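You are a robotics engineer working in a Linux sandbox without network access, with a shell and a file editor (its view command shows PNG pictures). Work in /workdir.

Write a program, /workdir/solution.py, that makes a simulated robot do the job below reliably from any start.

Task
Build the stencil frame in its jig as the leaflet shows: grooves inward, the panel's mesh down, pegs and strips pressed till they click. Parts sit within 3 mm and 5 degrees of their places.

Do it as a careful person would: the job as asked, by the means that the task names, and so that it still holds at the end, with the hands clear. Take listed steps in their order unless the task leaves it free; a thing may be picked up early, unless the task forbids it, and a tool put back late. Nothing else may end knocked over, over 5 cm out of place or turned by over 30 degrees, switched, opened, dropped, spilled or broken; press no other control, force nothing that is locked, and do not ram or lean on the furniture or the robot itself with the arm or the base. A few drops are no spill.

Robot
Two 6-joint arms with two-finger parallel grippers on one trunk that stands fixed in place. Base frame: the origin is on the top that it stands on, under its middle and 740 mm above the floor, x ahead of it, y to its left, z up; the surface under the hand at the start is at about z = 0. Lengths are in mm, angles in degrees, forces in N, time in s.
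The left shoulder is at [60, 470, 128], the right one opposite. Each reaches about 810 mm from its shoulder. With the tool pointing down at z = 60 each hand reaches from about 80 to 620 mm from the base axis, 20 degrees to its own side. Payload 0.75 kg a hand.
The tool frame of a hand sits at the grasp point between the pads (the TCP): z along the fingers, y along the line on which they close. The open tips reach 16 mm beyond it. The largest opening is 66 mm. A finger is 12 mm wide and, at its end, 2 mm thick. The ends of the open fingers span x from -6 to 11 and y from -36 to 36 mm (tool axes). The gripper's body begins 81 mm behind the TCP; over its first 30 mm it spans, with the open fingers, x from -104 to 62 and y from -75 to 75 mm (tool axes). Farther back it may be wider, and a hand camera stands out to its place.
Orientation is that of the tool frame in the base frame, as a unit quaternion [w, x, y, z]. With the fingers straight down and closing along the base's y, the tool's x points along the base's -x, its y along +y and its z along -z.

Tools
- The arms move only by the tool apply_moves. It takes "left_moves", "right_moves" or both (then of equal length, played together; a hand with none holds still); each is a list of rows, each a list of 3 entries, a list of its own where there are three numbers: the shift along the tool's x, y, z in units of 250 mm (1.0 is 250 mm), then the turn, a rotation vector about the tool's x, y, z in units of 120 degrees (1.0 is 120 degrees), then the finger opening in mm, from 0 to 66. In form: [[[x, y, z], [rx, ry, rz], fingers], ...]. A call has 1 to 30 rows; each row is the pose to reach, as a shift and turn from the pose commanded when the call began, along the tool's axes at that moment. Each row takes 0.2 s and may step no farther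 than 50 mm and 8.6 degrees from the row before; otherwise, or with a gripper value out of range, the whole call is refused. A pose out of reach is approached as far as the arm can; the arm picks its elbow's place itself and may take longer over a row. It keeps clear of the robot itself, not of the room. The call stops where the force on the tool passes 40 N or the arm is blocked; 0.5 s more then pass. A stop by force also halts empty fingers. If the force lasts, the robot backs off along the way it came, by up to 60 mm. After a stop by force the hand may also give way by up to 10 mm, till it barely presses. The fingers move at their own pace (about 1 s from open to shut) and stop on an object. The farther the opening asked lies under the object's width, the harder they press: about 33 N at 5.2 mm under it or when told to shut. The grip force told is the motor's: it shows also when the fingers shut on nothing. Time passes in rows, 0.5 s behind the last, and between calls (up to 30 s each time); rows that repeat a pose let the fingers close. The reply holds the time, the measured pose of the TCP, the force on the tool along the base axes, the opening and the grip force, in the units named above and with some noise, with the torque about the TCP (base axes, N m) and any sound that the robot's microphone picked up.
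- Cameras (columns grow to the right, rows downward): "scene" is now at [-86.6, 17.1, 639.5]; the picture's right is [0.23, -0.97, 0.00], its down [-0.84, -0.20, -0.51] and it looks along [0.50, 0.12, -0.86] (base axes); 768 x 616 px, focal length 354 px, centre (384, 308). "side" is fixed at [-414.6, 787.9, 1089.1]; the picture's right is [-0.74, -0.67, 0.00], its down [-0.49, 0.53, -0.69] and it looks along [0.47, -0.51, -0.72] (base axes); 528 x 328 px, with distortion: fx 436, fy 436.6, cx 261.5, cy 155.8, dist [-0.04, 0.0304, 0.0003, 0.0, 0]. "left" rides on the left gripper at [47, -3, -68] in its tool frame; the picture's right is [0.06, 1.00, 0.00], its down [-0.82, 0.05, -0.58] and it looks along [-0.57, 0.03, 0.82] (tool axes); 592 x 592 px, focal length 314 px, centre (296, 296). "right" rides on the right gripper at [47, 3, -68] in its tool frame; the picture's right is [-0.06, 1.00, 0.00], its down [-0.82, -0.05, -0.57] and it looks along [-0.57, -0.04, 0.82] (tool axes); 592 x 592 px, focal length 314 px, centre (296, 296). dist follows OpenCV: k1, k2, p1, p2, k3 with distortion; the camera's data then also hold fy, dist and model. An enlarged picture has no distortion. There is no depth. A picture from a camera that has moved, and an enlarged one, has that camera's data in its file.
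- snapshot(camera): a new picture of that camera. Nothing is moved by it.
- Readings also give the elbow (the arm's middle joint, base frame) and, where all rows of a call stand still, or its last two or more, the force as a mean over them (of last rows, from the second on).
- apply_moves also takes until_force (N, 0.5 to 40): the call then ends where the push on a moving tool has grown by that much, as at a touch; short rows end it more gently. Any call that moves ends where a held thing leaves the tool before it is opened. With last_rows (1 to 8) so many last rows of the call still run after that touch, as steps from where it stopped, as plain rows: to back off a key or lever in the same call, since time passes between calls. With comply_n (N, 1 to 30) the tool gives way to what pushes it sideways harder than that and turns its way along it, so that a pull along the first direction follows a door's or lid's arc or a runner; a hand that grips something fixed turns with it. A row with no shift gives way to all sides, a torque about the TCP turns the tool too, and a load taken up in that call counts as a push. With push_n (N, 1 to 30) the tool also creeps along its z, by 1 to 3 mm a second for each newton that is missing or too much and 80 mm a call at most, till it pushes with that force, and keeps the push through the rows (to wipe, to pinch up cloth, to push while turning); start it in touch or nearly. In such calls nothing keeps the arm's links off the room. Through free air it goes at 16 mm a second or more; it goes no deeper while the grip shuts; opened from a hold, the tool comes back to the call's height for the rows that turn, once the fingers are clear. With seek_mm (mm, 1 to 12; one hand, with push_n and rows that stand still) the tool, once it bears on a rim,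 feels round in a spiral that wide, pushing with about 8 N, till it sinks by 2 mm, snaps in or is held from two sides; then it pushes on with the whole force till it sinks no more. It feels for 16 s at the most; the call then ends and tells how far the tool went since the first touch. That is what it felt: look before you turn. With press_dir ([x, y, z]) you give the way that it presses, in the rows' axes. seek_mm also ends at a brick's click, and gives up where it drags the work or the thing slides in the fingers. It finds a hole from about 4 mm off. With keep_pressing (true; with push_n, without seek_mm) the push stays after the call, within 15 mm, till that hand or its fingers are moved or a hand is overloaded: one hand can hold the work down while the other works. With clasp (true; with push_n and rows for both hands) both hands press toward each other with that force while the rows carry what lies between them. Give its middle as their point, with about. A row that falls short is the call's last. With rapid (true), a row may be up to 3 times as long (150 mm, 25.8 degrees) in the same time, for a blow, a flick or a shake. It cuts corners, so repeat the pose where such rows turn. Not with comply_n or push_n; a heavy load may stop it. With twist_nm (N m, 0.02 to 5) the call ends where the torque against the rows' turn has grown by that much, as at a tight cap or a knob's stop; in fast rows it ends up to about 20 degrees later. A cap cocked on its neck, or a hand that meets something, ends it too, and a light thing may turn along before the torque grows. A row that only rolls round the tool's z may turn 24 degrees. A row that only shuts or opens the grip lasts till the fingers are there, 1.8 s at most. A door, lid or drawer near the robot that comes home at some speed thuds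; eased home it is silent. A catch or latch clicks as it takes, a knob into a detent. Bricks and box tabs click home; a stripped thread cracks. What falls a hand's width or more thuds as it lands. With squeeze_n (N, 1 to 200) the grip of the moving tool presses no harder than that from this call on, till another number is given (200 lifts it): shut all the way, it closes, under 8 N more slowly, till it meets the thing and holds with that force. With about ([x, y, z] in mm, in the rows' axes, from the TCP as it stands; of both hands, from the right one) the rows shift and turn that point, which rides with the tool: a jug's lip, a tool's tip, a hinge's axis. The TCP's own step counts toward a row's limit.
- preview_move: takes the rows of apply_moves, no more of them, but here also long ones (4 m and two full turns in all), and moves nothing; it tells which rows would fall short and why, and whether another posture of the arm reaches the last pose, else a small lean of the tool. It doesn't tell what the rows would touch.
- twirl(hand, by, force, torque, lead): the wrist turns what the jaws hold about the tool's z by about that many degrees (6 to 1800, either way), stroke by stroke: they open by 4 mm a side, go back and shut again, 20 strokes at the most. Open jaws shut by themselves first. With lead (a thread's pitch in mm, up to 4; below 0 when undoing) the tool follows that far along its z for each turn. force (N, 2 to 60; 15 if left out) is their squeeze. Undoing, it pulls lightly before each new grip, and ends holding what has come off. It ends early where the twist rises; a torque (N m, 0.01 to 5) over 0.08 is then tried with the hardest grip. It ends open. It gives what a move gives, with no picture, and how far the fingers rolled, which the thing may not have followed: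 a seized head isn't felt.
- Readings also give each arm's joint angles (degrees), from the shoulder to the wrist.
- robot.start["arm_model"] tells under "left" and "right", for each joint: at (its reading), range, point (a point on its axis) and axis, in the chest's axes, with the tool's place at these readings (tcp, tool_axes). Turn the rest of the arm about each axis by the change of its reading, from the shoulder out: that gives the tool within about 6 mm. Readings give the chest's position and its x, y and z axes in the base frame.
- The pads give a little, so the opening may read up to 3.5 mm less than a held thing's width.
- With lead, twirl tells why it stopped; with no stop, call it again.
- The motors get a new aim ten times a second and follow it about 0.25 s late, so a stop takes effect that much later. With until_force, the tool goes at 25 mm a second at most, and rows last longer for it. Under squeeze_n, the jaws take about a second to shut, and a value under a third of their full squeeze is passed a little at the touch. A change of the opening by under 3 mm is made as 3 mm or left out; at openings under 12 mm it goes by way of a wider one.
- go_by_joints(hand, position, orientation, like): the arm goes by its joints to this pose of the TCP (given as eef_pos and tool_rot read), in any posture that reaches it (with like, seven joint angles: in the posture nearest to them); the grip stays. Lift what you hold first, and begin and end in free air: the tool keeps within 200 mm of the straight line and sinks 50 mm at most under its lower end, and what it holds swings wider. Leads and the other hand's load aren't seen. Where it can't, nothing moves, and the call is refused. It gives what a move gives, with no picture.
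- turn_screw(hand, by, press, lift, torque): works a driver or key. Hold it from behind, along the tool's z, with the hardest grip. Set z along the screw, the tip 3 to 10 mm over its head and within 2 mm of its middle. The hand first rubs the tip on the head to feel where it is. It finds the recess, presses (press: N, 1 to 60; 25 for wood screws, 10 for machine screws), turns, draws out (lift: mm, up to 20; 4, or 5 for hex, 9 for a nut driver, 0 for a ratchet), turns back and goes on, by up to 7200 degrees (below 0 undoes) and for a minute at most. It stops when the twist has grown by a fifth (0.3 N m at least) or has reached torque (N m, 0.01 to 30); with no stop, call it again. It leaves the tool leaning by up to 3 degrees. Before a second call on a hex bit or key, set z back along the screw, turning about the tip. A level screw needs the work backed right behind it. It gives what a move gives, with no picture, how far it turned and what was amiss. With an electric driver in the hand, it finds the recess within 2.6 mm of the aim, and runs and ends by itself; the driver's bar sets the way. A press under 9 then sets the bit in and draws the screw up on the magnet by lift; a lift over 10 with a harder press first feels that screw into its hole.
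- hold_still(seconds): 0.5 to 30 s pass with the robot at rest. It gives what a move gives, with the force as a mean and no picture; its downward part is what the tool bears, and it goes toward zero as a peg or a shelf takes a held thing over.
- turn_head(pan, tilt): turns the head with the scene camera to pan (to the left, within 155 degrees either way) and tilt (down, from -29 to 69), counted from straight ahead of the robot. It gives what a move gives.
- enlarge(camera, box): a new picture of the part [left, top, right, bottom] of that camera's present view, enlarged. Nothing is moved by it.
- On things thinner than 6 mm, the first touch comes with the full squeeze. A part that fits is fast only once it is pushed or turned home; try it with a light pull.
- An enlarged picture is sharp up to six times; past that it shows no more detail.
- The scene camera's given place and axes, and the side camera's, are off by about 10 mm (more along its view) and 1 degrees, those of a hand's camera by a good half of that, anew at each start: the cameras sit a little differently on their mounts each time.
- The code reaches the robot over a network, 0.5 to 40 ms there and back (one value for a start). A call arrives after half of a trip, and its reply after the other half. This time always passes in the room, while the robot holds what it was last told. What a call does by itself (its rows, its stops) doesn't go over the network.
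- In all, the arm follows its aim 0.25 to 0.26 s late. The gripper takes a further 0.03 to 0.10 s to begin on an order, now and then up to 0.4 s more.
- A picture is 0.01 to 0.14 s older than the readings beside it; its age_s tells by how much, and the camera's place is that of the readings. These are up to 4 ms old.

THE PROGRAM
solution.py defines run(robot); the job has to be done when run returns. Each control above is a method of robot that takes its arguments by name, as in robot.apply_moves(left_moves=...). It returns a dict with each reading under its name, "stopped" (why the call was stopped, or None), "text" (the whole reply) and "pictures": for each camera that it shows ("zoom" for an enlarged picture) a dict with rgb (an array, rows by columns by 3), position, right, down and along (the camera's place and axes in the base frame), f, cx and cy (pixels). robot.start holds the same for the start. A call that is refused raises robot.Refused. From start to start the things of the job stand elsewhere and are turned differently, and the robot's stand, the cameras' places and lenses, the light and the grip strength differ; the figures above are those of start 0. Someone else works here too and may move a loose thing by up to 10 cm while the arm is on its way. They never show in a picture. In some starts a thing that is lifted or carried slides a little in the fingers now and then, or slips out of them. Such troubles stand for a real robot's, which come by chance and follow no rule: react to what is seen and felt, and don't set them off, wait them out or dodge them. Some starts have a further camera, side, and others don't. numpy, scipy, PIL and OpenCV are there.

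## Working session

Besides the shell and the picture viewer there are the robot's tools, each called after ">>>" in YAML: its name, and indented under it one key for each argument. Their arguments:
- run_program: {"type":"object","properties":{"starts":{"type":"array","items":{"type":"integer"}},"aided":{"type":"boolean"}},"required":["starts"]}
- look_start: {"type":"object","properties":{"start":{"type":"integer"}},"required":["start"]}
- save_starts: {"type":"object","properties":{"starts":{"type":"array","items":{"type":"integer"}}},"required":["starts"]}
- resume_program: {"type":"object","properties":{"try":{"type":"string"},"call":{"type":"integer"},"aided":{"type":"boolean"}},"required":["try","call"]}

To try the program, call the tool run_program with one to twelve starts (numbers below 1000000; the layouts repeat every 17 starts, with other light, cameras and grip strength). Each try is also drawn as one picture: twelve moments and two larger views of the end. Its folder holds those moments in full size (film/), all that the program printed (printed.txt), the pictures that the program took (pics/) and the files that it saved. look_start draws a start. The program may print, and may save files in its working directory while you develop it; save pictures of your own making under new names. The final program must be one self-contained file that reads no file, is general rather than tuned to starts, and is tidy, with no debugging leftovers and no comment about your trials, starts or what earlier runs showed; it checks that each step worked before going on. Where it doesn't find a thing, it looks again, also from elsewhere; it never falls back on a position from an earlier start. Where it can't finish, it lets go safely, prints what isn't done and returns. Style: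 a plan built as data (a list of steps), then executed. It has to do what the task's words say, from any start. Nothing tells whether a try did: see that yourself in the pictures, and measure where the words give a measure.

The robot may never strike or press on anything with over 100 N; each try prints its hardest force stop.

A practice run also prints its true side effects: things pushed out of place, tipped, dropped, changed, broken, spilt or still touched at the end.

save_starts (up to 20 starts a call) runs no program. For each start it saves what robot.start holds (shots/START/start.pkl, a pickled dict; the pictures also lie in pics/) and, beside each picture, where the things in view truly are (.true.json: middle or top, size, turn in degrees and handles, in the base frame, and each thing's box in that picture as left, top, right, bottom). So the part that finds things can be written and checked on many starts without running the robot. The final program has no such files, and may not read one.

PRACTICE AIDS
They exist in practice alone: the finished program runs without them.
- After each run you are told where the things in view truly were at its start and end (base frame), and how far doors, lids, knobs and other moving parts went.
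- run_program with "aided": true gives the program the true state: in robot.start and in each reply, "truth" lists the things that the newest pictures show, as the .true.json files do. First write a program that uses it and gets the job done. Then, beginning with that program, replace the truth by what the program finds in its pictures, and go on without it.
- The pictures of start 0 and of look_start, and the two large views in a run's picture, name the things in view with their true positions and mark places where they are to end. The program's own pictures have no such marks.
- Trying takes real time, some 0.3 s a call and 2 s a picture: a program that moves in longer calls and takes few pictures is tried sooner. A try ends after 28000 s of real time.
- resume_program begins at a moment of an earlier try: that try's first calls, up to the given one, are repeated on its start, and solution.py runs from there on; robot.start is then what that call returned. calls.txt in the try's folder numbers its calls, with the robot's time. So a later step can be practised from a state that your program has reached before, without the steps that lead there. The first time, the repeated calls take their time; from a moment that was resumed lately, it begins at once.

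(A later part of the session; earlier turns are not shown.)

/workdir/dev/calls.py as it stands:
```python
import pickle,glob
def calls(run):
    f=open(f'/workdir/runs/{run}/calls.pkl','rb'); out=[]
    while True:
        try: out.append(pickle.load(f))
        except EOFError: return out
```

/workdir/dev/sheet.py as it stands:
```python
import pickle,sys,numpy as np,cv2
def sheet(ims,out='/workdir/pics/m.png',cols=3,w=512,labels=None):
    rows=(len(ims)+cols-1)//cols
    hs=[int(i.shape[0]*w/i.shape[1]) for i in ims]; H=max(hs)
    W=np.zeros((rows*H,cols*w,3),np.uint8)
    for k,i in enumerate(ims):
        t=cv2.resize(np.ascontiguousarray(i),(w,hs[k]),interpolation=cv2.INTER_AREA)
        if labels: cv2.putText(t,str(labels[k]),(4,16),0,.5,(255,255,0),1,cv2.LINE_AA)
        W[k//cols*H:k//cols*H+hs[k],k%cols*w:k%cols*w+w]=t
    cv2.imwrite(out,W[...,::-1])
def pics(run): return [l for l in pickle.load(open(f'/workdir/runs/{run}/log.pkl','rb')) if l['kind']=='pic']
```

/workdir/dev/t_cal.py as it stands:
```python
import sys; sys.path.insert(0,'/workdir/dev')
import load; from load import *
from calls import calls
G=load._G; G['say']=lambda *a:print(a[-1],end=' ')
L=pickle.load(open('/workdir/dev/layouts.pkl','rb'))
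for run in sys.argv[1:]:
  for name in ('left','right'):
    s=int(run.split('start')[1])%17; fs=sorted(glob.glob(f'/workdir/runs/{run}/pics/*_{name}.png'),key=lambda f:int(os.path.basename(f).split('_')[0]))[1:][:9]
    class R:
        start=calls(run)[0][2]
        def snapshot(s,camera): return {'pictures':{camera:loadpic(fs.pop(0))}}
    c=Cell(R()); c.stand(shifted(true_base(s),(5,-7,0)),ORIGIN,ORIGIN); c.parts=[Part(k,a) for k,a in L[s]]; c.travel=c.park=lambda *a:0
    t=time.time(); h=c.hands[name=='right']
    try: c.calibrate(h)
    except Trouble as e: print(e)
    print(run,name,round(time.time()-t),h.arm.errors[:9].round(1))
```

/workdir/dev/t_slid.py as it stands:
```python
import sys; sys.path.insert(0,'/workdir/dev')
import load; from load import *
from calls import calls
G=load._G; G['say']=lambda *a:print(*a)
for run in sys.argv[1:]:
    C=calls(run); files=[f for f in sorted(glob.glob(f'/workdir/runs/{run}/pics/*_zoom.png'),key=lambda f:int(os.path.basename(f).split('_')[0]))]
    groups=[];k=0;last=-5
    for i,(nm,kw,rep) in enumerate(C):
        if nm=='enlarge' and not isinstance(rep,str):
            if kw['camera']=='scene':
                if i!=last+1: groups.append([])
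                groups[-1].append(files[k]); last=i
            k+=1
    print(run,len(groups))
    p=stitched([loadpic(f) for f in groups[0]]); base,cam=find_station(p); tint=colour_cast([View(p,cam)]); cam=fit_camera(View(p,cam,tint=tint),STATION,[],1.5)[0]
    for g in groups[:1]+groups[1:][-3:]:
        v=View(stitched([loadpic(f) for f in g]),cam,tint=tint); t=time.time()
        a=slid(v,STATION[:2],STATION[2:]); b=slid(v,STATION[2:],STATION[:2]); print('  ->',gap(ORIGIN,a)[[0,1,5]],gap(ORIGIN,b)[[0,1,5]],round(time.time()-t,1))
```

>>> run_program:
  starts: [30,31,32,33,35,38,39,41,42,43,44,46]

```text
start 30: the program ran to its end; ended at 1395 s after 808 calls; force stops 0; side effects: none; picture: runs/021_start30/film.png
truly, at the start (base frame, mm): long frame bar middle [235.0, 480.0, 19.0], turned -90.0 degrees; short frame bar middle [448.0, -115.0, 19.0], turned -90.0 degrees; long frame bar middle [299.0, 480.0, 19.0], turned -90.0 degrees; short frame bar middle [510.0, -115.0, 19.0], turned -90.0 degrees; stencil panel middle [539.0, 493.0, 19.0], turned 168.0 degrees; corner peg middle [150.0, -11.0, 9.0], turned 45.0 degrees; corner peg middle [188.0, -97.0, 9.0], turned -176.0 degrees; corner peg middle [394.0, -282.0, 8.0], turned -125.0 degrees; corner peg middle [570.0, -133.0, 15.0], turned -20.0 degrees; locking strip middle [295.0, -55.0, 21.0], turned -90.0 degrees; locking strip middle [138.0, -156.0, 9.0], turned 44.0 degrees; locking strip middle [194.0, -174.0, 8.0], turned 96.0 degrees; locking strip middle [157.0, -250.0, 9.0], turned -177.0 degrees; locking strip middle [321.0, -286.0, 8.0], turned 151.0 degrees; locking strip middle [389.0, -175.0, 21.0], turned -90.0 degrees; frame jig middle [370.0, 180.0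, 21.0], turned -90.0 degrees
truly, at the end (base frame, mm): long frame bar middle [286.0, 179.0, 33.0], turned -90.0 degrees; short frame bar middle [368.0, 66.0, 33.0], turned 0.0 degrees; long frame bar middle [451.0, 180.0, 33.0], turned 90.0 degrees; short frame bar middle [368.0, 293.0, 33.0], turned -179.0 degrees; stencil panel middle [369.0, 178.0, 33.0], turned 90.0 degrees; corner peg middle [286.0, 66.0, 40.0], turned 59.0 degrees; corner peg middle [451.0, 67.0, 40.0], turned -94.0 degrees; corner peg middle [286.0, 292.0, 40.0], turned 7.0 degrees; corner peg middle [451.0, 293.0, 40.0], turned 19.0 degrees; locking strip middle [446.0, 135.0, 44.0], turned -90.0 degrees; locking strip middle [291.0, 134.0, 44.0], turned -90.0 degrees; locking strip middle [368.0, 288.0, 44.0], turned -180.0 degrees; locking strip middle [368.0, 71.0, 44.0], turned -179.0 degrees; locking strip middle [291.0, 224.0, 44.0], turned 90.0 degrees; locking strip middle [446.0, 225.0, 44.0], turned -90.0 degrees
seat panel 1: the left arm found no clear way
seat panel 1: the left arm found no clear way
The frame is built.

start 31: the program ran to its end; ended at 1123 s after 725 calls; force stops 0; side effects: none; picture: runs/021_start31/film.png
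truly, at the start (base frame, mm): long frame bar middle [117.0, 273.0, 10.0], turned 73.0 degrees; short frame bar middle [455.0, -294.0, 19.0], turned -93.0 degrees; long frame bar middle [299.0, 280.0, 19.0], turned -90.0 degrees; short frame bar middle [577.0, -347.0, 15.0], turned 52.0 degrees; stencil panel middle [460.0, 367.0, 19.0], turned 111.0 degrees; corner peg middle [169.0, -246.0, 9.0], turned -115.0 degrees; corner peg middle [387.0, -463.0, 12.0], turned -180.0 degrees; corner peg middle [192.0, -437.0, 15.0], turned -33.0 degrees; corner peg middle [277.0, -431.0, 18.0], turned 119.0 degrees; locking strip middle [264.0, -231.0, 18.0], turned -83.0 degrees; locking strip middle [142.0, -337.0, 9.0], turned 71.0 degrees; locking strip middle [288.0, -323.0, 17.0], turned -148.0 degrees; locking strip middle [254.0, -491.0, 9.0], turned 109.0 degrees; locking strip middle [389.0, -255.0, 21.0], turned -90.0 degrees; locking strip middle [389.0, -375.0, 21.0], turned -90.0 degrees
truly, at the end (base frame, mm): long frame bar middle [452.0, -21.0, 33.0], turned 90.0 degrees; short frame bar middle [370.0, -134.0, 33.0], turned 0.0 degrees; long frame bar middle [286.0, -21.0, 33.0], turned -90.0 degrees; short frame bar middle [369.0, 93.0, 33.0], turned 180.0 degrees; stencil panel middle [370.0, -20.0, 33.0], turned -90.0 degrees; corner peg middle [451.0, 92.0, 40.0], turned -123.0 degrees; corner peg middle [286.0, -134.0, 40.0], turned -53.0 degrees; corner peg middle [453.0, -134.0, 41.0], turned 78.0 degrees; corner peg middle [286.0, 92.0, 40.0], turned 80.0 degrees; locking strip middle [447.0, 24.0, 44.0], turned 90.0 degrees; locking strip middle [447.0, -66.0, 44.0], turned -89.0 degrees; locking strip middle [291.0, 24.0, 44.0], turned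 -90.0 degrees; locking strip middle [203.0, -524.0, 8.0], turned 73.0 degrees; locking strip middle [370.0, -129.0, 44.0], turned 0.0 degrees; locking strip middle [291.0, -66.0, 44.0], turned 90.0 degrees
seat strip 3: a strip cannot be made out
seat strip 4: the right arm cannot go that way
seat strip 6: there is no way to take a strip
seat strip 6: there is no way to take a strip
seat strip 6: there is no way to take a strip
seat strip 6: there is no way to take a strip
seat strip 6: there is no way to take a strip
seat strip 6: there is no way to take a strip
seat strip 6: there is no way to take a strip
seat strip 6: there is no way to take a strip
seat strip 6: there is no way to take a strip
Not done: seat strip 6; press strip 6 till it clicks; clear the hands and look the frame over

start 32: the program ran to its end; ended at 1402 s after 831 calls; force stops 0; side effects: none; picture: runs/021_start32/film.png
truly, at the start (base frame, mm): long frame bar middle [174.0, 241.0, 16.0], turned -71.0 degrees; short frame bar middle [448.0, -415.0, 19.0], turned -90.0 degrees; long frame bar middle [299.0, 180.0, 19.0], turned -90.0 degrees; short frame bar middle [510.0, -415.0, 19.0], turned -90.0 degrees; stencil panel middle [487.0, 229.0, 19.0], turned 47.0 degrees; corner peg middle [142.0, -291.0, 9.0], turned 134.0 degrees; corner peg middle [551.0, -399.0, 9.0], turned 4.0 degrees; corner peg middle [374.0, -415.0, 18.0], turned -86.0 degrees; corner peg middle [267.0, -523.0, 18.0], turned -178.0 degrees; locking strip middle [295.0, -355.0, 21.0], turned -90.0 degrees; locking strip middle [373.0, -558.0, 18.0], turned -155.0 degrees; locking strip middle [576.0, -459.0, 9.0], turned -2.0 degrees; locking strip middle [249.0, -595.0, 8.0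], turned -78.0 degrees; locking strip middle [376.0, -320.0, 20.0], turned 62.0 degrees; locking strip middle [369.0, -475.0, 17.0], turned 87.0 degrees; frame parts board middle [370.0, -120.0, 12.0], turned -90.0 degrees
truly, at the end (base frame, mm): long frame bar middle [453.0, -121.0, 33.0], turned 90.0 degrees; short frame bar middle [371.0, -8.0, 33.0], turned -180.0 degrees; long frame bar middle [287.0, -121.0, 33.0], turned -90.0 degrees; short frame bar middle [369.0, -234.0, 33.0], turned 0.0 degrees; stencil panel middle [370.0, -120.0, 33.0], turned -90.0 degrees; corner peg middle [453.0, -234.0, 41.0], turned -105.0 degrees; corner peg middle [286.0, -234.0, 40.0], turned 169.0 degrees; corner peg middle [288.0, -8.0, 40.0], turned -143.0 degrees; corner peg middle [454.0, -8.0, 41.0], turned -94.0 degrees; locking strip middle [448.0, -166.0, 44.0], turned -90.0 degrees; locking strip middle [293.0, -76.0, 44.0], turned -90.0 degrees; locking strip middle [292.0, -166.0, 44.0], turned -91.0 degrees; locking strip middle [371.0, -13.0, 44.0], turned 180.0 degrees; locking strip middle [369.0, -229.0, 44.0], turned 0.0 degrees; locking strip middle [449.0, -76.0, 44.0], turned 90.0 degrees
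seat long bar 1: a long bar is no longer where it was
seat peg 4: a peg cannot be brought to its place
seat panel 1: the panel is not in the fingers as it should be
seat panel 1: the panel has slipped in the fingers
The frame is built.

start 33: the program ran to its end; ended at 1449 s after 873 calls; force stops 0; side effects: none; picture: runs/021_start33/film.png
truly, at the start (base frame, mm): long frame bar middle [141.0, 209.0, 16.0], turned -24.0 degrees; short frame bar middle [448.0, -415.0, 19.0], turned -90.0 degrees; long frame bar middle [299.0, 180.0, 19.0], turned -90.0 degrees; short frame bar middle [516.0, -462.0, 19.0], turned -86.0 degrees; stencil panel middle [468.0, 251.0, 19.0], turned 30.0 degrees; corner peg middle [210.0, -296.0, 18.0], turned -13.0 degrees; corner peg middle [368.0, -472.0, 18.0], turned 175.0 degrees; corner peg middle [187.0, -338.0, 9.0], turned -84.0 degrees; corner peg middle [276.0, -454.0, 18.0], turned 175.0 degrees; locking strip middle [295.0, -355.0, 21.0], turned -90.0 degrees; locking strip middle [308.0, -520.0, 17.0], turned -3.0 degrees; locking strip middle [306.0, -591.0, 8.0], turned 36.0 degrees; locking strip middle [426.0, -558.0, 18.0], turned 152.0 degrees; locking strip middle [357.0, -413.0, 21.0], turned -151.0 degrees; locking strip middle [594.0, -398.0, 9.0], turned 81.0 degrees; frame parts board middle [370.0, -120.0, 12.0], turned -90.0 degrees
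truly, at the end (base frame, mm): long frame bar middle [286.0, -120.0, 33.0], turned -90.0 degrees; short frame bar middle [369.0, -234.0, 33.0], turned 0.0 degrees; long frame bar middle [453.0, -120.0, 33.0], turned 90.0 degrees; short frame bar middle [370.0, -7.0, 33.0], turned -180.0 degrees; stencil panel middle [369.0, -121.0, 33.0], turned 90.0 degrees; corner peg middle [286.0, -7.0, 40.0], turned 74.0 degrees; corner peg middle [286.0, -233.0, 41.0], turned -47.0 degrees; corner peg middle [453.0, -7.0, 40.0], turned -125.0 degrees; corner peg middle [452.0, -233.0, 40.0], turned 157.0 degrees; locking strip middle [448.0, -165.0, 44.0], turned -90.0 degrees; locking strip middle [369.0, -229.0, 44.0], turned 0.0 degrees; locking strip middle [370.0, -12.0, 44.0], turned 180.0 degrees; locking strip middle [291.0, -165.0, 44.0], turned -90.0 degrees; locking strip middle [448.0, -75.0, 44.0], turned 90.0 degrees; locking strip middle [291.0, -75.0, 44.0], turned 90.0 degrees
seat panel 1: a panel cannot be brought to its place
seat panel 1: the panel has slipped in the fingers
The frame is built.

start 35: the program ran to its end; ended at 1351 s after 785 calls; force stops 0; side effects: none; picture: runs/021_start35/film.png
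truly, at the start (base frame, mm): long frame bar middle [239.0, 458.0, 19.0], turned -85.0 degrees; short frame bar middle [448.0, -215.0, 19.0], turned -90.0 degrees; long frame bar middle [299.0, 380.0, 19.0], turned -90.0 degrees; short frame bar middle [581.0, -223.0, 15.0], turned 22.0 degrees; stencil panel middle [518.0, 430.0, 19.0], turned 80.0 degrees; corner peg middle [269.0, -129.0, 18.0], turned -43.0 degrees; corner peg middle [192.0, -283.0, 9.0], turned 162.0 degrees; corner peg middle [363.0, -300.0, 18.0], turned -23.0 degrees; corner peg middle [166.0, -363.0, 9.0], turned -22.0 degrees; locking strip middle [134.0, -151.0, 9.0], turned -11.0 degrees; locking strip middle [295.0, -275.0, 21.0], turned -90.0 degrees; locking strip middle [365.0, -125.0, 18.0], turned -86.0 degrees; locking strip middle [305.0, -390.0, 8.0], turned 124.0 degrees; locking strip middle [392.0, -370.0, 15.0], turned 46.0 degrees; locking strip middle [168.0, -251.0, 9.0], turned -89.0 degrees; frame jig middle [370.0, 80.0, 21.0], turned -90.0 degrees
truly, at the end (base frame, mm): long frame bar middle [451.0, 81.0, 33.0], turned 90.0 degrees; short frame bar middle [368.0, -32.0, 33.0], turned 0.0 degrees; long frame bar middle [286.0, 81.0, 33.0], turned -90.0 degrees; short frame bar middle [368.0, 195.0, 33.0], turned -180.0 degrees; stencil panel middle [369.0, 81.0, 33.0], turned -90.0 degrees; corner peg middle [286.0, -32.0, 40.0], turned -129.0 degrees; corner peg middle [286.0, 194.0, 40.0], turned -170.0 degrees; corner peg middle [451.0, 194.0, 40.0], turned 99.0 degrees; corner peg middle [451.0, -32.0, 41.0], turned -45.0 degrees; locking strip middle [291.0, 126.0, 44.0], turned 89.0 degrees; locking strip middle [368.0, -27.0, 44.0], turned -179.0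 degrees; locking strip middle [446.0, 126.0, 44.0], turned 91.0 degrees; locking strip middle [446.0, 36.0, 44.0], turned 90.0 degrees; locking strip middle [368.0, 190.0, 44.0], turned 0.0 degrees; locking strip middle [291.0, 36.0, 44.0], turned -90.0 degrees
The frame is built.

start 38: the program ran to its end; ended at 1571 s after 989 calls; force stops 0; side effects: none; picture: runs/021_start38/film.png
truly, at the start (base frame, mm): long frame bar middle [230.0, 356.0, 19.0], turned -91.0 degrees; short frame bar middle [448.0, -265.0, 19.0], turned -90.0 degrees; long frame bar middle [299.0, 330.0, 19.0], turned -90.0 degrees; short frame bar middle [585.0, -229.0, 15.0], turned 12.0 degrees; stencil panel middle [495.0, 328.0, 19.0], turned 178.0 degrees; corner peg middle [159.0, -152.0, 9.0], turned -86.0 degrees; corner peg middle [236.0, -427.0, 9.0], turned -11.0 degrees; corner peg middle [195.0, -228.0, 15.0], turned 71.0 degrees; corner peg middle [164.0, -325.0, 15.0], turned -129.0 degrees; locking strip middle [295.0, -205.0, 21.0], turned -90.0 degrees; locking strip middle [313.0, -385.0, 17.0], turned -95.0 degrees; locking strip middle [523.0, -355.0, 18.0], turned -28.0 degrees; locking strip middle [182.0, -398.0, 9.0], turned 124.0 degrees; locking strip middle [389.0, -205.0, 21.0], turned -90.0 degrees; locking strip middle [313.0, -297.0, 21.0], turned -56.0 degrees; frame jig middle [370.0, 30.0, 21.0], turned -90.0 degrees
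truly, at the end (base frame, mm): long frame bar middle [451.0, 31.0, 33.0], turned 90.0 degrees; short frame bar middle [369.0, 144.0, 33.0], turned -180.0 degrees; long frame bar middle [286.0, 30.0, 33.0], turned -90.0 degrees; short frame bar middle [369.0, -83.0, 33.0], turned 0.0 degrees; stencil panel middle [369.0, 30.0, 33.0], turned -90.0 degrees; corner peg middle [452.0, 144.0, 40.0], turned 91.0 degrees; corner peg middle [451.0, -82.0, 40.0], turned -64.0 degrees; corner peg middle [286.0, 143.0, 41.0], turned -71.0 degrees; corner peg middle [286.0, -83.0, 40.0], turned 10.0 degrees; locking strip middle [291.0, -15.0, 44.0], turned 90.0 degrees; locking strip middle [447.0, 76.0, 44.0], turned -90.0 degrees; locking strip middle [291.0, 75.0, 44.0], turned -90.0 degrees; locking strip middle [369.0, 139.0, 44.0], turned 0.0 degrees; locking strip middle [368.0, -78.0, 44.0], turned 0.0 degrees; locking strip middle [446.0, -14.0, 44.0], turned 90.0 degrees
seat long bar 2: the right arm found no clear way
seat long bar 2: the right arm found no clear way
seat long bar 2: the right arm found no clear way
seat long bar 2: the right arm found no clear way
seat short bar 1: a short bar will not go in
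seat short bar 1: there is no room to put a short bar down
The frame is built.

start 39: the program ran to its end; ended at 298 s after 223 calls; force stops 0; side effects: none; picture: runs/021_start39/film.png
truly, at the start (base frame, mm): long frame bar middle [213.0, 467.0, 19.0], turned -88.0 degrees; short frame bar middle [448.0, -115.0, 19.0], turned -90.0 degrees; long frame bar middle [299.0, 480.0, 19.0], turned -90.0 degrees; short frame bar middle [561.0, -187.0, 10.0], turned -90.0 degrees; stencil panel middle [492.0, 511.0, 19.0], turned 161.0 degrees; corner peg middle [164.0, 13.0, 9.0], turned 167.0 degrees; corner peg middle [382.0, -235.0, 18.0], turned -40.0 degrees; corner peg middle [395.0, -115.0, 18.0], turned 83.0 degrees; corner peg middle [160.0, -237.0, 8.0], turned 64.0 degrees; locking strip middle [295.0, -55.0, 21.0], turned -90.0 degrees; locking strip middle [168.0, -102.0, 9.0], turned -31.0 degrees; locking strip middle [342.0, -55.0, 21.0], turned -90.0 degrees; locking strip middle [342.0, -175.0, 21.0], turned -90.0 degrees; locking strip middle [389.0, -55.0, 21.0], turned -90.0 degrees; locking strip middle [281.0, -249.0, 18.0], turned -133.0 degrees; frame jig middle [370.0, 180.0, 21.0], turned -90.0 degrees
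truly, at the end (base frame, mm): long frame bar middle [287.0, 179.0, 33.0], turned -90.0 degrees; short frame bar middle [371.0, 67.0, 33.0], turned 0.0 degrees; long frame bar middle [453.0, 181.0, 33.0], turned 90.0 degrees; short frame bar middle [561.0, -187.0, 10.0], turned -90.0 degrees; stencil panel middle [492.0, 511.0, 19.0], turned 161.0 degrees; corner peg middle [164.0, 13.0, 9.0], turned 167.0 degrees; corner peg middle [381.0, -236.0, 18.0], turned -117.0 degrees; corner peg middle [394.0, -115.0, 18.0], turned 160.0 degrees; corner peg middle [160.0, -237.0, 8.0], turned 64.0 degrees; locking strip middle [295.0, -55.0, 21.0], turned -90.0 degrees; locking strip middle [168.0, -102.0, 9.0], turned -31.0 degrees; locking strip middle [342.0, -55.0, 21.0], turned -90.0 degrees; locking strip middle [342.0, -175.0, 21.0], turned -90.0 degrees; locking strip middle [389.0, -55.0, 21.0], turned -90.0 degrees; locking strip middle [281.0, -249.0, 18.0], turned -133.0 degrees
seat short bar 2: there is no way to take a short bar
seat short bar 2: there is no way to take a short bar
seat short bar 2: there is no way to take a short bar
seat short bar 2: there is no way to take a short bar
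seat short bar 2: there is no way to take a short bar
seat short bar 2: there is no way to take a short bar
seat short bar 2: there is no way to take a short bar
seat short bar 2: there is no way to take a short bar
seat short bar 2: there is no way to take a short bar
Not done: seat short bar 2; seat peg 1; press peg 1 till it clicks; seat peg 2; press peg 2 till it clicks; seat peg 3; press peg 3 till it clicks; seat peg 4; press peg 4 till it clicks; seat panel 1; seat strip 1; press strip 1 till it clicks; seat strip 2; press strip 2 till it clicks; seat strip 3; press strip 3 till it clicks; seat strip 4; press strip 4 till it clicks; seat strip 5; press strip 5 till it clicks; seat strip 6; press strip 6 till it clicks; clear the hands and look the frame over

start 41: the program ran to its end; ended at 1304 s after 781 calls; force stops 0; side effects: none; picture: runs/021_start41/film.png
truly, at the start (base frame, mm): long frame bar middle [199.0, 389.0, 18.0], turned -98.0 degrees; short frame bar middle [448.0, -215.0, 19.0], turned -90.0 degrees; long frame bar middle [299.0, 380.0, 19.0], turned -90.0 degrees; short frame bar middle [582.0, -228.0, 15.0], turned 137.0 degrees; stencil panel middle [457.0, 473.0, 19.0], turned -165.0 degrees; corner peg middle [138.0, -144.0, 9.0], turned -116.0 degrees; corner peg middle [406.0, -364.0, 12.0], turned -89.0 degrees; corner peg middle [260.0, -351.0, 18.0], turned -144.0 degrees; corner peg middle [273.0, -293.0, 18.0], turned -40.0 degrees; locking strip middle [295.0, -155.0, 21.0], turned -90.0 degrees; locking strip middle [324.0, -381.0, 14.0], turned 64.0 degrees; locking strip middle [170.0, -260.0, 8.0], turned -142.0 degrees; locking strip middle [342.0, -275.0, 21.0], turned -90.0 degrees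; locking strip middle [389.0, -155.0, 21.0], turned -90.0 degrees; locking strip middle [184.0, -386.0, 9.0], turned -37.0 degrees; frame jig middle [370.0, 80.0, 21.0], turned -90.0 degrees
truly, at the end (base frame, mm): long frame bar middle [454.0, 80.0, 33.0], turned 90.0 degrees; short frame bar middle [371.0, -33.0, 33.0], turned 0.0 degrees; long frame bar middle [288.0, 80.0, 33.0], turned -90.0 degrees; short frame bar middle [371.0, 198.0, 33.0], turned 177.0 degrees; stencil panel middle [370.0, 81.0, 33.0], turned 90.0 degrees; corner peg middle [454.0, 193.0, 40.0], turned 90.0 degrees; corner peg middle [288.0, -33.0, 40.0], turned 84.0 degrees; corner peg middle [453.0, -33.0, 40.0], turned -82.0 degrees; corner peg middle [288.0, 189.0, 49.0], turned 52.0 degrees; locking strip middle [449.0, 125.0, 44.0], turned -90.0 degrees; locking strip middle [293.0, 125.0, 44.0], turned -90.0 degrees; locking strip middle [371.0, 193.0, 44.0], turned -3.0 degrees; locking strip middle [371.0, -28.0, 44.0], turned -180.0 degrees; locking strip middle [293.0, 35.0, 44.0], turned -90.0 degrees; locking strip middle [449.0, 35.0, 44.0], turned -90.0 degrees
press peg 4 till it clicks: a peg has not clicked
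press peg 4 till it clicks: a peg has not clicked
seat strip 3: the right arm found no clear way
A peg cannot be made out in its place.
The frame is built.

start 42: the program ran to its end; ended at 1583 s after 940 calls; force stops 1, the hardest at 40 N; side effects: none; picture: runs/021_start42/film.png
truly, at the start (base frame, mm): long frame bar middle [210.0, 359.0, 19.0], turned -87.0 degrees; short frame bar middle [471.0, -205.0, 19.0], turned 81.0 degrees; long frame bar middle [299.0, 380.0, 19.0], turned -90.0 degrees; short frame bar middle [554.0, -295.0, 16.0], turned 79.0 degrees; stencil panel middle [450.0, 463.0, 19.0], turned 131.0 degrees; corner peg middle [135.0, -126.0, 9.0], turned -47.0 degrees; corner peg middle [243.0, -394.0, 9.0], turned -33.0 degrees; corner peg middle [150.0, -346.0, 8.0], turned 145.0 degrees; corner peg middle [258.0, -278.0, 18.0], turned -148.0 degrees; locking strip middle [295.0, -155.0, 21.0], turned -90.0 degrees; locking strip middle [295.0, -353.0, 18.0], turned 71.0 degrees; locking strip middle [184.0, -312.0, 12.0], turned -93.0 degrees; locking strip middle [182.0, -203.0, 8.0], turned 95.0 degrees; locking strip middle [396.0, -376.0, 14.0], turned 116.0 degrees; locking strip middle [389.0, -275.0, 21.0], turned -90.0 degrees; frame jig middle [370.0, 80.0, 21.0], turned -90.0 degrees
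truly, at the end (base frame, mm): long frame bar middle [452.0, 81.0, 33.0], turned 90.0 degrees; short frame bar middle [369.0, -33.0, 33.0], turned 1.0 degrees; long frame bar middle [286.0, 79.0, 33.0], turned -90.0 degrees; short frame bar middle [368.0, 193.0, 33.0], turned -179.0 degrees; stencil panel middle [369.0, 80.0, 33.0], turned -90.0 degrees; corner peg middle [286.0, -34.0, 40.0], turned -130.0 degrees; corner peg middle [451.0, 194.0, 40.0], turned 80.0 degrees; corner peg middle [452.0, -32.0, 40.0], turned 10.0 degrees; corner peg middle [286.0, 192.0, 41.0], turned 97.0 degrees; locking strip middle [291.0, 124.0, 44.0], turned 90.0 degrees; locking strip middle [291.0, 34.0, 44.0], turned 90.0 degrees; locking strip middle [447.0, 126.0, 44.0], turned -90.0 degrees; locking strip middle [369.0, 188.0, 44.0], turned -179.0 degrees; locking strip middle [447.0, 36.0, 44.0], turned -90.0 degrees; locking strip middle [368.0, -28.0, 44.0], turned -179.0 degrees
seat long bar 2: the long bar has slipped in the fingers
seat long bar 2: a long bar is no longer where it was
seat short bar 1: a short bar is no longer where it was
seat strip 1: something is in the way of a strip
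The frame is built.

start 43: the program ran to its end; ended at 1183 s after 687 calls; force stops 0; side effects: none; picture: runs/021_start43/film.png
truly, at the start (base frame, mm): long frame bar middle [235.0, 380.0, 19.0], turned -90.0 degrees; short frame bar middle [448.0, -215.0, 19.0], turned -90.0 degrees; long frame bar middle [299.0, 380.0, 19.0], turned -90.0 degrees; short frame bar middle [554.0, -246.0, 15.0], turned 98.0 degrees; stencil panel middle [445.0, 440.0, 19.0], turned 97.0 degrees; corner peg middle [226.0, -79.0, 18.0], turned -80.0 degrees; corner peg middle [396.0, -94.0, 18.0], turned -117.0 degrees; corner peg middle [328.0, -352.0, 18.0], turned 44.0 degrees; corner peg middle [229.0, -328.0, 18.0], turned -82.0 degrees; locking strip middle [157.0, -145.0, 9.0], turned 72.0 degrees; locking strip middle [142.0, -242.0, 9.0], turned -138.0 degrees; locking strip middle [148.0, -350.0, 9.0], turned 153.0 degrees; locking strip middle [307.0, -201.0, 17.0], turned 7.0 degrees; locking strip middle [399.0, -209.0, 20.0], turned -98.0 degrees; locking strip middle [252.0, -389.0, 8.0], turned -146.0 degrees; frame jig middle [370.0, 80.0, 21.0], turned -90.0 degrees
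truly, at the end (base frame, mm): long frame bar middle [453.0, 80.0, 33.0], turned 90.0 degrees; short frame bar middle [371.0, -33.0, 33.0], turned 0.0 degrees; long frame bar middle [287.0, 81.0, 33.0], turned -90.0 degrees; short frame bar middle [369.0, 193.0, 33.0], turned 180.0 degrees; stencil panel middle [370.0, 79.0, 33.0], turned -90.0 degrees; corner peg middle [287.0, -32.0, 41.0], turned -158.0 degrees; corner peg middle [453.0, 193.0, 40.0], turned 104.0 degrees; corner peg middle [454.0, -33.0, 40.0], turned -113.0 degrees; corner peg middle [286.0, 194.0, 40.0], turned 100.0 degrees; locking strip middle [292.0, 36.0, 44.0], turned 90.0 degrees; locking strip middle [371.0, -28.0, 44.0], turned 179.0 degrees; locking strip middle [449.0, 35.0, 44.0], turned 90.0 degrees; locking strip middle [292.0, 126.0, 44.0], turned -90.0 degrees; locking strip middle [448.0, 125.0, 44.0], turned -90.0 degrees; locking strip middle [369.0, 188.0, 44.0], turned 180.0 degrees
press peg 3 till it clicks: the right arm found no clear way
The frame is built.

start 44: the program ran to its end; ended at 1223 s after 751 calls; force stops 1, the hardest at 48 N; side effects: none; picture: runs/021_start44/film.png
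truly, at the start (base frame, mm): long frame bar middle [235.0, 380.0, 19.0], turned -90.0 degrees; short frame bar middle [448.0, -215.0, 19.0], turned -90.0 degrees; long frame bar middle [299.0, 380.0, 19.0], turned -90.0 degrees; short frame bar middle [609.0, -256.0, 10.0], turned -78.0 degrees; stencil panel middle [457.0, 463.0, 19.0], turned 96.0 degrees; corner peg middle [183.0, -72.0, 8.0], turned -153.0 degrees; corner peg middle [309.0, -324.0, 18.0], turned -96.0 degrees; corner peg middle [246.0, -376.0, 8.0], turned 126.0 degrees; corner peg middle [275.0, -235.0, 18.0], turned 128.0 degrees; locking strip middle [174.0, -120.0, 9.0], turned -159.0 degrees; locking strip middle [154.0, -213.0, 9.0], turned 134.0 degrees; locking strip middle [342.0, -155.0, 21.0], turned -90.0 degrees; locking strip middle [180.0, -355.0, 9.0], turned -43.0 degrees; locking strip middle [389.0, -155.0, 21.0], turned -90.0 degrees; locking strip middle [499.0, -320.0, 18.0], turned 76.0 degrees; frame jig middle [370.0, 80.0, 21.0], turned -90.0 degrees
truly, at the end (base frame, mm): long frame bar middle [452.0, 79.0, 33.0], turned 90.0 degrees; short frame bar middle [369.0, -34.0, 33.0], turned 0.0 degrees; long frame bar middle [286.0, 80.0, 33.0], turned -90.0 degrees; short frame bar middle [369.0, 193.0, 33.0], turned 180.0 degrees; stencil panel middle [370.0, 80.0, 33.0], turned -90.0 degrees; corner peg middle [286.0, -33.0, 40.0], turned -67.0 degrees; corner peg middle [452.0, -34.0, 41.0], turned -78.0 degrees; corner peg middle [452.0, 192.0, 40.0], turned 94.0 degrees; corner peg middle [286.0, 193.0, 40.0], turned 85.0 degrees; locking strip middle [369.0, -29.0, 44.0], turned 0.0 degrees; locking strip middle [291.0, 125.0, 44.0], turned -90.0 degrees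; locking strip middle [447.0, 34.0, 44.0], turned 90.0 degrees; locking strip middle [369.0, 188.0, 44.0], turned 179.0 degrees; locking strip middle [447.0, 124.0, 44.0], turned -90.0 degrees; locking strip middle [291.0, 35.0, 44.0], turned 90.0 degrees
seat long bar 1: something is in the way of the fingers
seat short bar 2: something is in the way of the fingers
seat short bar 2: something is in the way of the fingers
The frame is built.

start 46: the program ran to its end; ended at 424 s after 324 calls; force stops 0; side effects: none; picture: runs/021_start46/film.png
truly, at the start (base frame, mm): long frame bar middle [229.0, 452.0, 19.0], turned 100.0 degrees; short frame bar middle [448.0, -215.0, 19.0], turned -90.0 degrees; long frame bar middle [299.0, 380.0, 19.0], turned -90.0 degrees; short frame bar middle [510.0, -215.0, 19.0], turned -90.0 degrees; stencil panel middle [409.0, 460.0, 19.0], turned -89.0 degrees; corner peg middle [184.0, -104.0, 15.0], turned -175.0 degrees; corner peg middle [554.0, -225.0, 9.0], turned 110.0 degrees; corner peg middle [170.0, -348.0, 8.0], turned -9.0 degrees; corner peg middle [346.0, -215.0, 18.0], turned -6.0 degrees; locking strip middle [295.0, -155.0, 21.0], turned -90.0 degrees; locking strip middle [223.0, -390.0, 8.0], turned -47.0 degrees; locking strip middle [365.0, -118.0, 18.0], turned 91.0 degrees; locking strip middle [165.0, -250.0, 9.0], turned -165.0 degrees; locking strip middle [313.0, -380.0, 8.0], turned 12.0 degrees; locking strip middle [578.0, -172.0, 9.0], turned -177.0 degrees; frame jig middle [370.0, 80.0, 21.0], turned -90.0 degrees
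truly, at the end (base frame, mm): long frame bar middle [453.0, 80.0, 33.0], turned 90.0 degrees; short frame bar middle [371.0, -33.0, 33.0], turned 0.0 degrees; long frame bar middle [287.0, 80.0, 33.0], turned -90.0 degrees; short frame bar middle [186.0, 92.0, 10.0], turned -91.0 degrees; stencil panel middle [409.0, 460.0, 19.0], turned -89.0 degrees; corner peg middle [184.0, -104.0, 15.0], turned -175.0 degrees; corner peg middle [554.0, -225.0, 9.0], turned 110.0 degrees; corner peg middle [170.0, -348.0, 8.0], turned -9.0 degrees; corner peg middle [346.0, -216.0, 18.0], turned -83.0 degrees; locking strip middle [295.0, -155.0, 21.0], turned -90.0 degrees; locking strip middle [223.0, -390.0, 8.0], turned -47.0 degrees; locking strip middle [365.0, -118.0, 18.0], turned 91.0 degrees; locking strip middle [165.0, -250.0, 9.0], turned -165.0 degrees; locking strip middle [313.0, -380.0, 8.0], turned 12.0 degrees; locking strip middle [578.0, -172.0, 9.0], turned -177.0 degrees
seat short bar 1: something is in the way of the fingers
seat short bar 2: a short bar will not go in
seat short bar 2: there is no way to take a short bar
seat short bar 2: there is no way to take a short bar
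seat short bar 2: there is no way to take a short bar
seat short bar 2: there is no way to take a short bar
seat short bar 2: there is no way to take a short bar
seat short bar 2: there is no way to take a short bar
seat short bar 2: there is no way to take a short bar
seat short bar 2: there is no way to take a short bar
Not done: seat short bar 2; seat peg 1; press peg 1 till it clicks; seat peg 2; press peg 2 till it clicks; seat peg 3; press peg 3 till it clicks; seat peg 4; press peg 4 till it clicks; seat panel 1; seat strip 1; press strip 1 till it clicks; seat strip 2; press strip 2 till it clicks; seat strip 3; press strip 3 till it clicks; seat strip 4; press strip 4 till it clicks; seat strip 5; press strip 5 till it clicks; seat strip 6; press strip 6 till it clicks; clear the hands and look the frame over
```

```bash
cd /workdir
for s in 30 31 32 33 35 38 39 41 42 43 44 46; do echo == $s; grep -h "TROUBLE\|SHORT\|FAR\|STOP\|REFUSED\|END" runs/021_start$s/out.txt | cut -c1-190 | uniq -w 45; done
```

```text
== 30
TROUBLE seat panel 1 the left arm found no clear way 414 [('fit_part', 2398), ('bring', 2379), ('seat', 2303), ('travel', 1683)]
END calls 808 clock 1394.6 wall 2772.58 cpu 78.91
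== 31
TROUBLE seat strip 3 a strip cannot be made out 542 [('fit_part', 2393), ('pick_up', 2204)]
TROUBLE seat strip 4 the right arm cannot go that way 616 [('fit_part', 2398), ('bring', 2379), ('seat', 2347), ('let_go', 2255), ('slide', 841)]
TROUBLE seat strip 6 there is no way to take a strip 659 [('fit_part', 2390), ('next_part', 1954)]
END calls 725 clock 1113.8 wall 2363.47 cpu 73.44
== 32
TROUBLE seat long bar 1 a long bar is no longer where it was 55 [('fit_part', 2393), ('pick_up', 2196), ('watch_lying', 2102)]
TROUBLE seat peg 4 a peg cannot be brought to its place 416 [('fit_part', 2398), ('bring', 2381)]
TROUBLE seat panel 1 the panel is not in the fingers as it should be 503 [('fit_part', 2398), ('bring', 2380), ('hand_over', 2224), ('watch_held', 2074)]
TROUBLE seat panel 1 the panel has slipped in the fingers 507 [('free_hands', 2467), ('set_down', 2247), ('travel', 1680), ('follow', 826), ('send', 815)]
  STOP 509 stopped in row 3 (left hand): the held thing left the tool; the commanded pose is now the measu
END calls 831 clock 1401.9 wall 2827.99 cpu 86.85
== 33
TROUBLE seat panel 1 a panel cannot be brought to its place 527 [('fit_part', 2398), ('bring', 2381)]
  STOP 550 stopped in row 5 (left hand): the held thing left the tool; the commanded pose is now the measu
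TROUBLE seat panel 1 the panel has slipped in the fingers 550 [('fit_part', 2398), ('bring', 2380), ('hand_over', 2221), ('travel', 1680), ('follow', 826), ('send', 815)]
END calls 873 clock 1448.8 wall 2928.47 cpu 85.86
== 35
END calls 785 clock 1350.8 wall 2676.9 cpu 71.89
== 38
  SHORT 98 [ 76.99  42.35  31.21 -38.84  78.95 129.21]
  SHORT 100 [ 77.    42.96  29.95 -38.62  80.37 128.12]
  SHORT 102 [ 76.99  41.12  33.52 -39.11  78.22 129.99]
TROUBLE seat long bar 2 the right arm found no clear way 102 [('fit_part', 2398), ('bring', 2379), ('seat', 2309), ('travel', 1683)]
  SHORT 136 [ 76.69  40.9   34.08 -38.9   77.58 129.82]
  SHORT 138 [ 76.67  42.5   30.29 -38.7   80.   128.22]
  SHORT 140 [ 76.69  40.1   35.32 -39.11  77.43 130.28]
TROUBLE seat long bar 2 the right arm found no clear way 140 [('fit_part', 2398), ('bring', 2379), ('seat', 2309), ('travel', 1683)]
  SHORT 175 [ 76.81  40.82  34.12 -39.02  77.32 129.9 ]
  SHORT 177 [ 76.57  42.61  28.81 -38.32  79.92 127.7 ]
  SHORT 179 [ 76.95  41.09  33.57 -39.02  77.88 129.73]
TROUBLE seat long bar 2 the right arm found no clear way 179 [('fit_part', 2398), ('bring', 2379), ('seat', 2309), ('travel', 1683)]
  SHORT 211 [ 76.69  40.54  35.4  -39.3   76.88 130.51]
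  SHORT 213 [ 76.49  42.78  28.6  -38.5   80.13 127.32]
  SHORT 215 [ 76.81  41.15  34.11 -39.12  77.58 130.18]
TROUBLE seat long bar 2 the right arm found no clear way 215 [('fit_part', 2398), ('bring', 2379), ('seat', 2309), ('travel', 1683)]
TROUBLE seat short bar 1 a short bar will not go in 346 [('fit_part', 2398), ('bring', 2379), ('seat', 2343)]
TROUBLE seat short bar 1 there is no room to put a short bar down 350 [('free_hands', 2467), ('set_down', 2244), ('resting_place', 1978)]
END calls 989 clock 1570.9 wall 3236.68 cpu 93.36
== 39
TROUBLE seat short bar 2 there is no way to take a short bar 156 [('fit_part', 2390), ('next_part', 1954)]
END calls 223 clock 280.1 wall 538.65 cpu 48.62
== 41
TROUBLE press peg 4 till it clicks a peg has not clicked 403 [('press_part', 2443)]
TROUBLE seat strip 3 the right arm found no clear way 539 [('fit_part', 2398), ('bring', 2379), ('seat', 2302), ('park', 1687), ('travel', 1683)]
END calls 781 clock 1303.4 wall 2664.32 cpu 85.01
== 42
  STOP 94 stopped in row 20 (left hand): the held thing left the tool; the commanded pose is now the meas
TROUBLE seat long bar 2 the long bar has slipped in the fingers 94 [('fit_part', 2398), ('bring', 2379), ('seat', 2303), ('travel', 1680), ('follow', 826), ('send', 815)]
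TROUBLE seat long bar 2 a long bar is no longer where it was 127 [('fit_part', 2393), ('pick_up', 2196), ('watch_lying', 2102)]
TROUBLE seat short bar 1 a short bar is no longer where it was 237 [('fit_part', 2393), ('pick_up', 2196), ('watch_lying', 2102)]
  FAR [ 1.41 -2.42 -9.25 -0.94 -1.5   1.03]
  STOP 645 stopped in row 4 (right hand): the force on the tool passed its limit at 40 N (the readings are
  FAR [-2.24 -5.03 -8.16 -0.98 -0.18  0.32]
TROUBLE seat strip 1 something is in the way of a strip 650 [('fit_part', 2398), ('bring', 2379), ('seat', 2340)]
END calls 940 clock 1583.0 wall 3077.41 cpu 126.17
== 43
  SHORT 312 [  80.03   48.67   39.58  -67.9    49.33 -156.59]
  SHORT 314 [  80.03   48.51   39.62  -67.96   49.31 -156.  ]
  SHORT 316 [  80.03   48.51   39.61  -68.     49.32 -155.81]
TROUBLE press peg 3 till it clicks the right arm found no clear way 316 [('press_part', 2429), ('park', 1687), ('travel', 1683)]
END calls 687 clock 1183.1 wall 2329.2 cpu 71.47
== 44
  STOP 58 stopped in row 4 (left hand): the force on the tool passed its limit at 48 N (the readings are 
TROUBLE seat long bar 1 something is in the way of the fingers 58 [('fit_part', 2393), ('pick_up', 2206), ('reach_for', 2146)]
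TROUBLE seat short bar 2 something is in the way of the fingers 170 [('fit_part', 2393), ('pick_up', 2206), ('reach_for', 2146)]
  FAR [  1.34  -6.68 -10.37  -0.88  -0.62  -0.31]
TROUBLE seat short bar 2 something is in the way of the fingers 188 [('fit_part', 2393), ('pick_up', 2206), ('reach_for', 2146)]
  FAR [-0.27 -0.01 -9.21 -0.3  -1.06 -0.14]
END calls 751 clock 1223.2 wall 2513.66 cpu 73.3
== 46
  FAR [  1.26   0.04 -15.78  -0.57  -0.43  -0.44]
TROUBLE seat short bar 1 something is in the way of the fingers 120 [('fit_part', 2393), ('pick_up', 2206), ('reach_for', 2146)]
TROUBLE seat short bar 2 a short bar will not go in 250 [('fit_part', 2398), ('bring', 2379), ('seat', 2343)]
TROUBLE seat short bar 2 there is no way to take a short bar 268 [('fit_part', 2390), ('next_part', 1954)]
END calls 324 clock 405.5 wall 834.73 cpu 57.54
```

```bash
cd /workdir && sed -n '/STEP seat short bar 1/,/STEP seat peg 1/p' runs/021_start41/out.txt | cut -c1-170 | grep -v "push\|there" | head -70; sed -n '/STEP seat peg 4/,/STEP seat panel/p' runs/021_start41/out.txt | cut -c1-170 | grep -v "there\|slid" | head -90
```

```text
STEP seat short bar 1 106 183.4
  pick short bar [295.2   78.2   18.68] tilt 0.29 cost 2.83 [('right', 34.0, 48.0, 0)]
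    lying short bar [ 0.34 -0.24  0.06  0.21  0.09  0.11] 0.95 #16@109
    reach 0.68 [ 0.66 -0.17  0.07 -0.2  -0.1  -0.15]
    close 34 33.4 30.3
    fit [-0.7   0.03 -0.41 -0.31 -0.3  -0.24] [(220, 0.92)] cam 0.0 rest 0 0.0 #17@115
  plan right 1.42 1.42 0 [('right', 33.4, 1)]
    fit [-0.74  0.01  0.17 -0.04  0.15  0.05] [(220, 0.87), (220, 0.82)] cam 0.3 rest 547 0.76 #18@121
    hover 0.74 [ 0.24  0.28 -0.73  0.36 -0.17  0.24]
    enter 0.06 [-0.27  1.03 10.06  0.67  0.05 -0.23] [-0.27  1.15]
    fit [ 0.16  0.02 -0.08  0.12 -0.64  0.1 ] [(220, 0.84), (220, 0.83)] cam 0.42 rest 544 0.79 #19@127
    hover 1.18 [ 0.13  0.31 -1.78  0.27  0.73  0.09]
    enter 0.42 [-0.39  0.58 10.42  0.48  1.03  0.1 ] [-0.57  0.67]
    fit [-0.17 -0.    0.   -0.02 -0.18  0.05] [(220, 0.87), (220, 0.82)] cam 0.53 rest 546 0.78 #20@134
    hover 0.31 [ 0.02  0.11  0.3   0.22 -0.05 -0.07]
    enter -5.23 [-0.6   0.2   4.77 -0.08 -0.44 -0.16] [-0.52  0.2 ]
    fit [ 0.25 -0.01 -0.05  0.11 -0.07  0.03] [(220, 0.87), (220, 0.81)] cam 0.45 rest 537 0.82 #21@139
    level 1.73
    lay 1.37 [-0.31 -0.07  1.37 -0.43 -0.46 -0.08]
    fit [ 0.81 -0.43 -0.14  0.04 -0.03 -0.09] [(220, 0.91), (220, 0.84)] cam 0.32 rest 648 0.78 #22@155
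    seated 1.03 -0.07 [ 0.43  0.81 -0.14  0.03  0.04 -0.09]
STEP seat short bar 2 155 244.3
  pick short bar [307.97 213.43  14.04] tilt 4.71 cost 19.54 [('right', 34.0, 48.0, 27), ('left', 34.0, 46.0, 22)]
    lying short bar [-0.38 -0.74  0.8  -0.78 -0.01  0.1 ] 0.77 #23@158
    reach 0.95 [-0.69  0.3   0.95  0.54 -0.4  -0.16]
    close 34 33.3 30.1
    fit [-0.92  0.08  0.56 -0.06  0.44  0.17] [(220, 0.83)] cam 0.0 rest 0 0.0 #24@165
  plan right inf 5.83 1 [('right', 33.3, 30), ('left', 34.0, 15)]
    fit [ 0.07  0.04 -0.09 -0.71  0.02 -0.5 ] [(220, 0.94), (220, 0.85)] cam 0.21 rest 428 0.86 #25@172
    reach 0.84 [ 0.27 -0.28  0.84  0.03 -0.12 -0.05]
    close 34 33.5 29.6
    fit [-0.88  0.19  0.23 -0.7   0.15 -0.3 ] [(220, 0.94), (220, 0.9)] cam 0.22 rest 459 0.91 #26@179
  plan left 1.57 1.57 1 [('left', 33.5, 15)]
    fit [-0.12  0.01 -0.06 -0.58 -0.   -0.21] [(220, 0.93), (220, 0.81)] cam 0.18 rest 475 0.74 #27@187
    hover 0.99 [-0.3  -0.14 -1.49 -0.35 -0.42 -0.39]
    enter -4.98 [-1.36 -1.26  5.02 -1.08  0.02 -0.35] [-1.37 -1.45]
    fit [ 0.01 -0.03  0.08  0.1  -0.14  0.02] [(220, 0.93), (220, 0.8)] cam 0.31 rest 463 0.79 #28@193
    level 1.14
    lay 0.96 [ 0.22  0.15  0.09  0.19 -0.25  0.04]
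    fit [ 0.    0.07 -0.1  -0.1   0.1   0.1 ] [(220, 0.91), (220, 0.81)] cam 0.25 rest 523 0.8 #29@199
    seated 0.26 0.1 [ 0.07 -0.   -0.1   0.1   0.1   0.1 ]
STEP seat peg 1 199 318.7
STEP seat peg 4 354 598.0
  pick peg [372.8  -96.99  18.28] tilt 91.57 cost 10.53 [('right', 12.0, 26.0, 2), ('left', 18.0, 30.0, 71)]
    lying peg [ 0.43  1.01 -0.68  0.36  0.61  0.43] 0.79 #45@356
    reach 0.99 [ 0.91 -0.37 -0.99  0.09 -0.18  0.22]
    close 12.0 11.1 29.7
    fit [-1.03 -0.2   0.82 -1.93 -0.93  1.04] [(32, 0.94)] cam 0.0 rest 0 0.0 #46@361
  plan right inf 6.37 3 [('right', 11.1, 88), ('left', 18.0, 15)]
    fit [-0.19 -0.28  0.58 -0.66 -0.22  0.11] [(32, 0.95), (26, 0.95)] cam 1.01 rest 0 0.0 #47@367
    reach 0.62 [ 0.61  0.04  0.43 -0.04 -0.13  0.28]
    close 18.0 16.5 30.1
    fit [ -0.21   0.1   -1.7    3.84 -13.01   0.35] [(22, 0.84), (47, 0.81)] cam 0.16 rest 0 0.0 #48@374
  plan left 2.1 2.1 3 [('left', 16.5, 28)]
    fit [-0.42  0.04  0.75 -0.09  1.69 -0.02] [(22, 1.0)] cam 0.29 rest 328 0.63 #49@381
    hover 0.41 [ 0.09 -0.23  0.69  0.42  0.12  0.92]
    enter -2.95 [-0.49 -1.04 15.05  0.05  0.85  0.94] [-0.7  -1.02]
    holes [-0.96  0.73]
    lower 1.9 [1.03 0.49 3.36 0.16 1.37 1.24]
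    push left 5 [6.26 1.12 3.97] [4.2, -16.1, 26.8] False
    push left 9 [7.98 0.92 2.49] [0.3, -7.9, 22.6] False
    push left 13 [ 4.71 -0.37 -4.66] [3.6, -8.7, 20.9] False
STEP press peg 4 till it clicks 396 673.1
    push left 5 [-2.84 -2.85  1.25] [0.7, -0.6, 5.5] False
    push left 9 [-4.37 -5.16 -7.58] [1.5, -3.4, 17.7] False
    pressed False -11.58
TROUBLE press peg 4 till it clicks a peg has not clicked 403 [('press_part', 2443)]
  survey 8 [('panel', [-393, 87, 19], 0.78), ('strip', [355, -28, 20], 0.95), ('strip', [461, -46, 13], 0.91), ('strip', [235, -77, 23], 0.8), ('strip', [235, 17, 23], 0.
STEP press peg 4 till it clicks 413 688.4
    push left 5 [-1.05 -1.55  0.93] [-0.3, 0.4, 9.9] False
    push left 9 [-1.18 -2.73  0.07] [-1.5, 1.8, 18.3] False
    push left 13 [-1.28 -2.96 -0.03] [1.8, -2.9, 27.6] False
    pressed False -4.03
TROUBLE press peg 4 till it clicks a peg has not clicked 421 [('press_part', 2443)]
  survey 8 [('panel', [-393, 87, 19], 0.78), ('strip', [355, -28, 20], 0.95), ('strip', [461, -46, 13], 0.91), ('strip', [235, -77, 23], 0.8), ('strip', [235, 17, 23], 0.
STEP press peg 4 till it clicks 430 704.8
    push left 5 [-3.28 -1.26  0.23] [0.1, -0.5, 6.6] False
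    push left 9 [-3.23 -1.24 -0.07] [3.2, -4.1, 23.4] False
    pressed False -4.07
STEP seat panel 1 436 716.0
```

```bash
cd /workdir && cat dev/fits.py dev/calls.py; cat /tmp/a.py; C=3 W=520 python3 dev/fits.py 021_start41 48 49 50 51; grep -n "there peg" runs/021_start41/out.txt | cut -c1-120 | tail -n 16
```

```text
"""fits.py run n[l|r] ... -> pics/m.png"""
import sys,cv2,os; sys.path.insert(0,'/workdir/dev')
from sheet import sheet
ims=[];lab=[];run=None
for a in sys.argv[1:]:
    if 'start' in a: run=a; continue
    im=cv2.imread(f'/workdir/runs/{run}/fit{int(a.rstrip("lr")):03d}.jpg')[...,::-1]
    for k in range(im.shape[1]//592):
        if a[-1] in 'lr' and 'lr'[k]!=a[-1]: continue
        ims.append(im[:,592*k:592*k+592]); lab.append(f'{run[4:]} #{a}')
sheet(ims,cols=min(len(ims),int(os.environ.get('C',3))),w=int(os.environ.get('W',420)),labels=lab)
import pickle,glob
def calls(run):
    f=open(f'/workdir/runs/{run}/calls.pkl','rb'); out=[]
    while True:
        try: out.append(pickle.load(f))
        except EOFError: return out
import sys; sys.path.insert(0,'/workdir/dev')
from calls import calls
import numpy as np
np.set_printoptions(precision=1,suppress=True,linewidth=200)
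run,a,b,h=sys.argv[1],int(sys.argv[2]),int(sys.argv[3]),sys.argv[4]
C=[c for c in calls(run) if not isinstance(c[2],str)]
for i in range(a,b):
    n,kw,r=C[i]
    if h+'_joint angles' in r:
        t=r['text']; extra=[l for l in t.split('\n') if not l.startswith(('left_','right_','clock','chest','head'))]
        print(i,n,len(kw.get(h+'_moves',[])),np.array(r[h+'_joint angles']),np.array(r[h+'_eef_pos']),np.array(r[h+'_ft_force']),' | '.join(extra)[:230])
193:    there peg 3 0.23 [-0.13 -0.11 -1.41 -0.1   0.3   0.  ]
210:    there peg 3 0.21 [ 0.06 -0.36 -3.32  0.29 -0.3  -0.  ]
431:    there peg 0 0.32 [ 0.14  0.13 -0.65  0.63  0.15  0.  ]
432:    there peg 1 0.97 [ 1.05  0.22 -0.8  -0.1  -0.04  0.  ]
433:    there peg 2 0.36 [0.83 0.6  0.34 0.45 0.53 0.  ]
434:    there peg 3 0.12 [ 0.    0.24  1.59  0.06 -0.37  0.  ]
```

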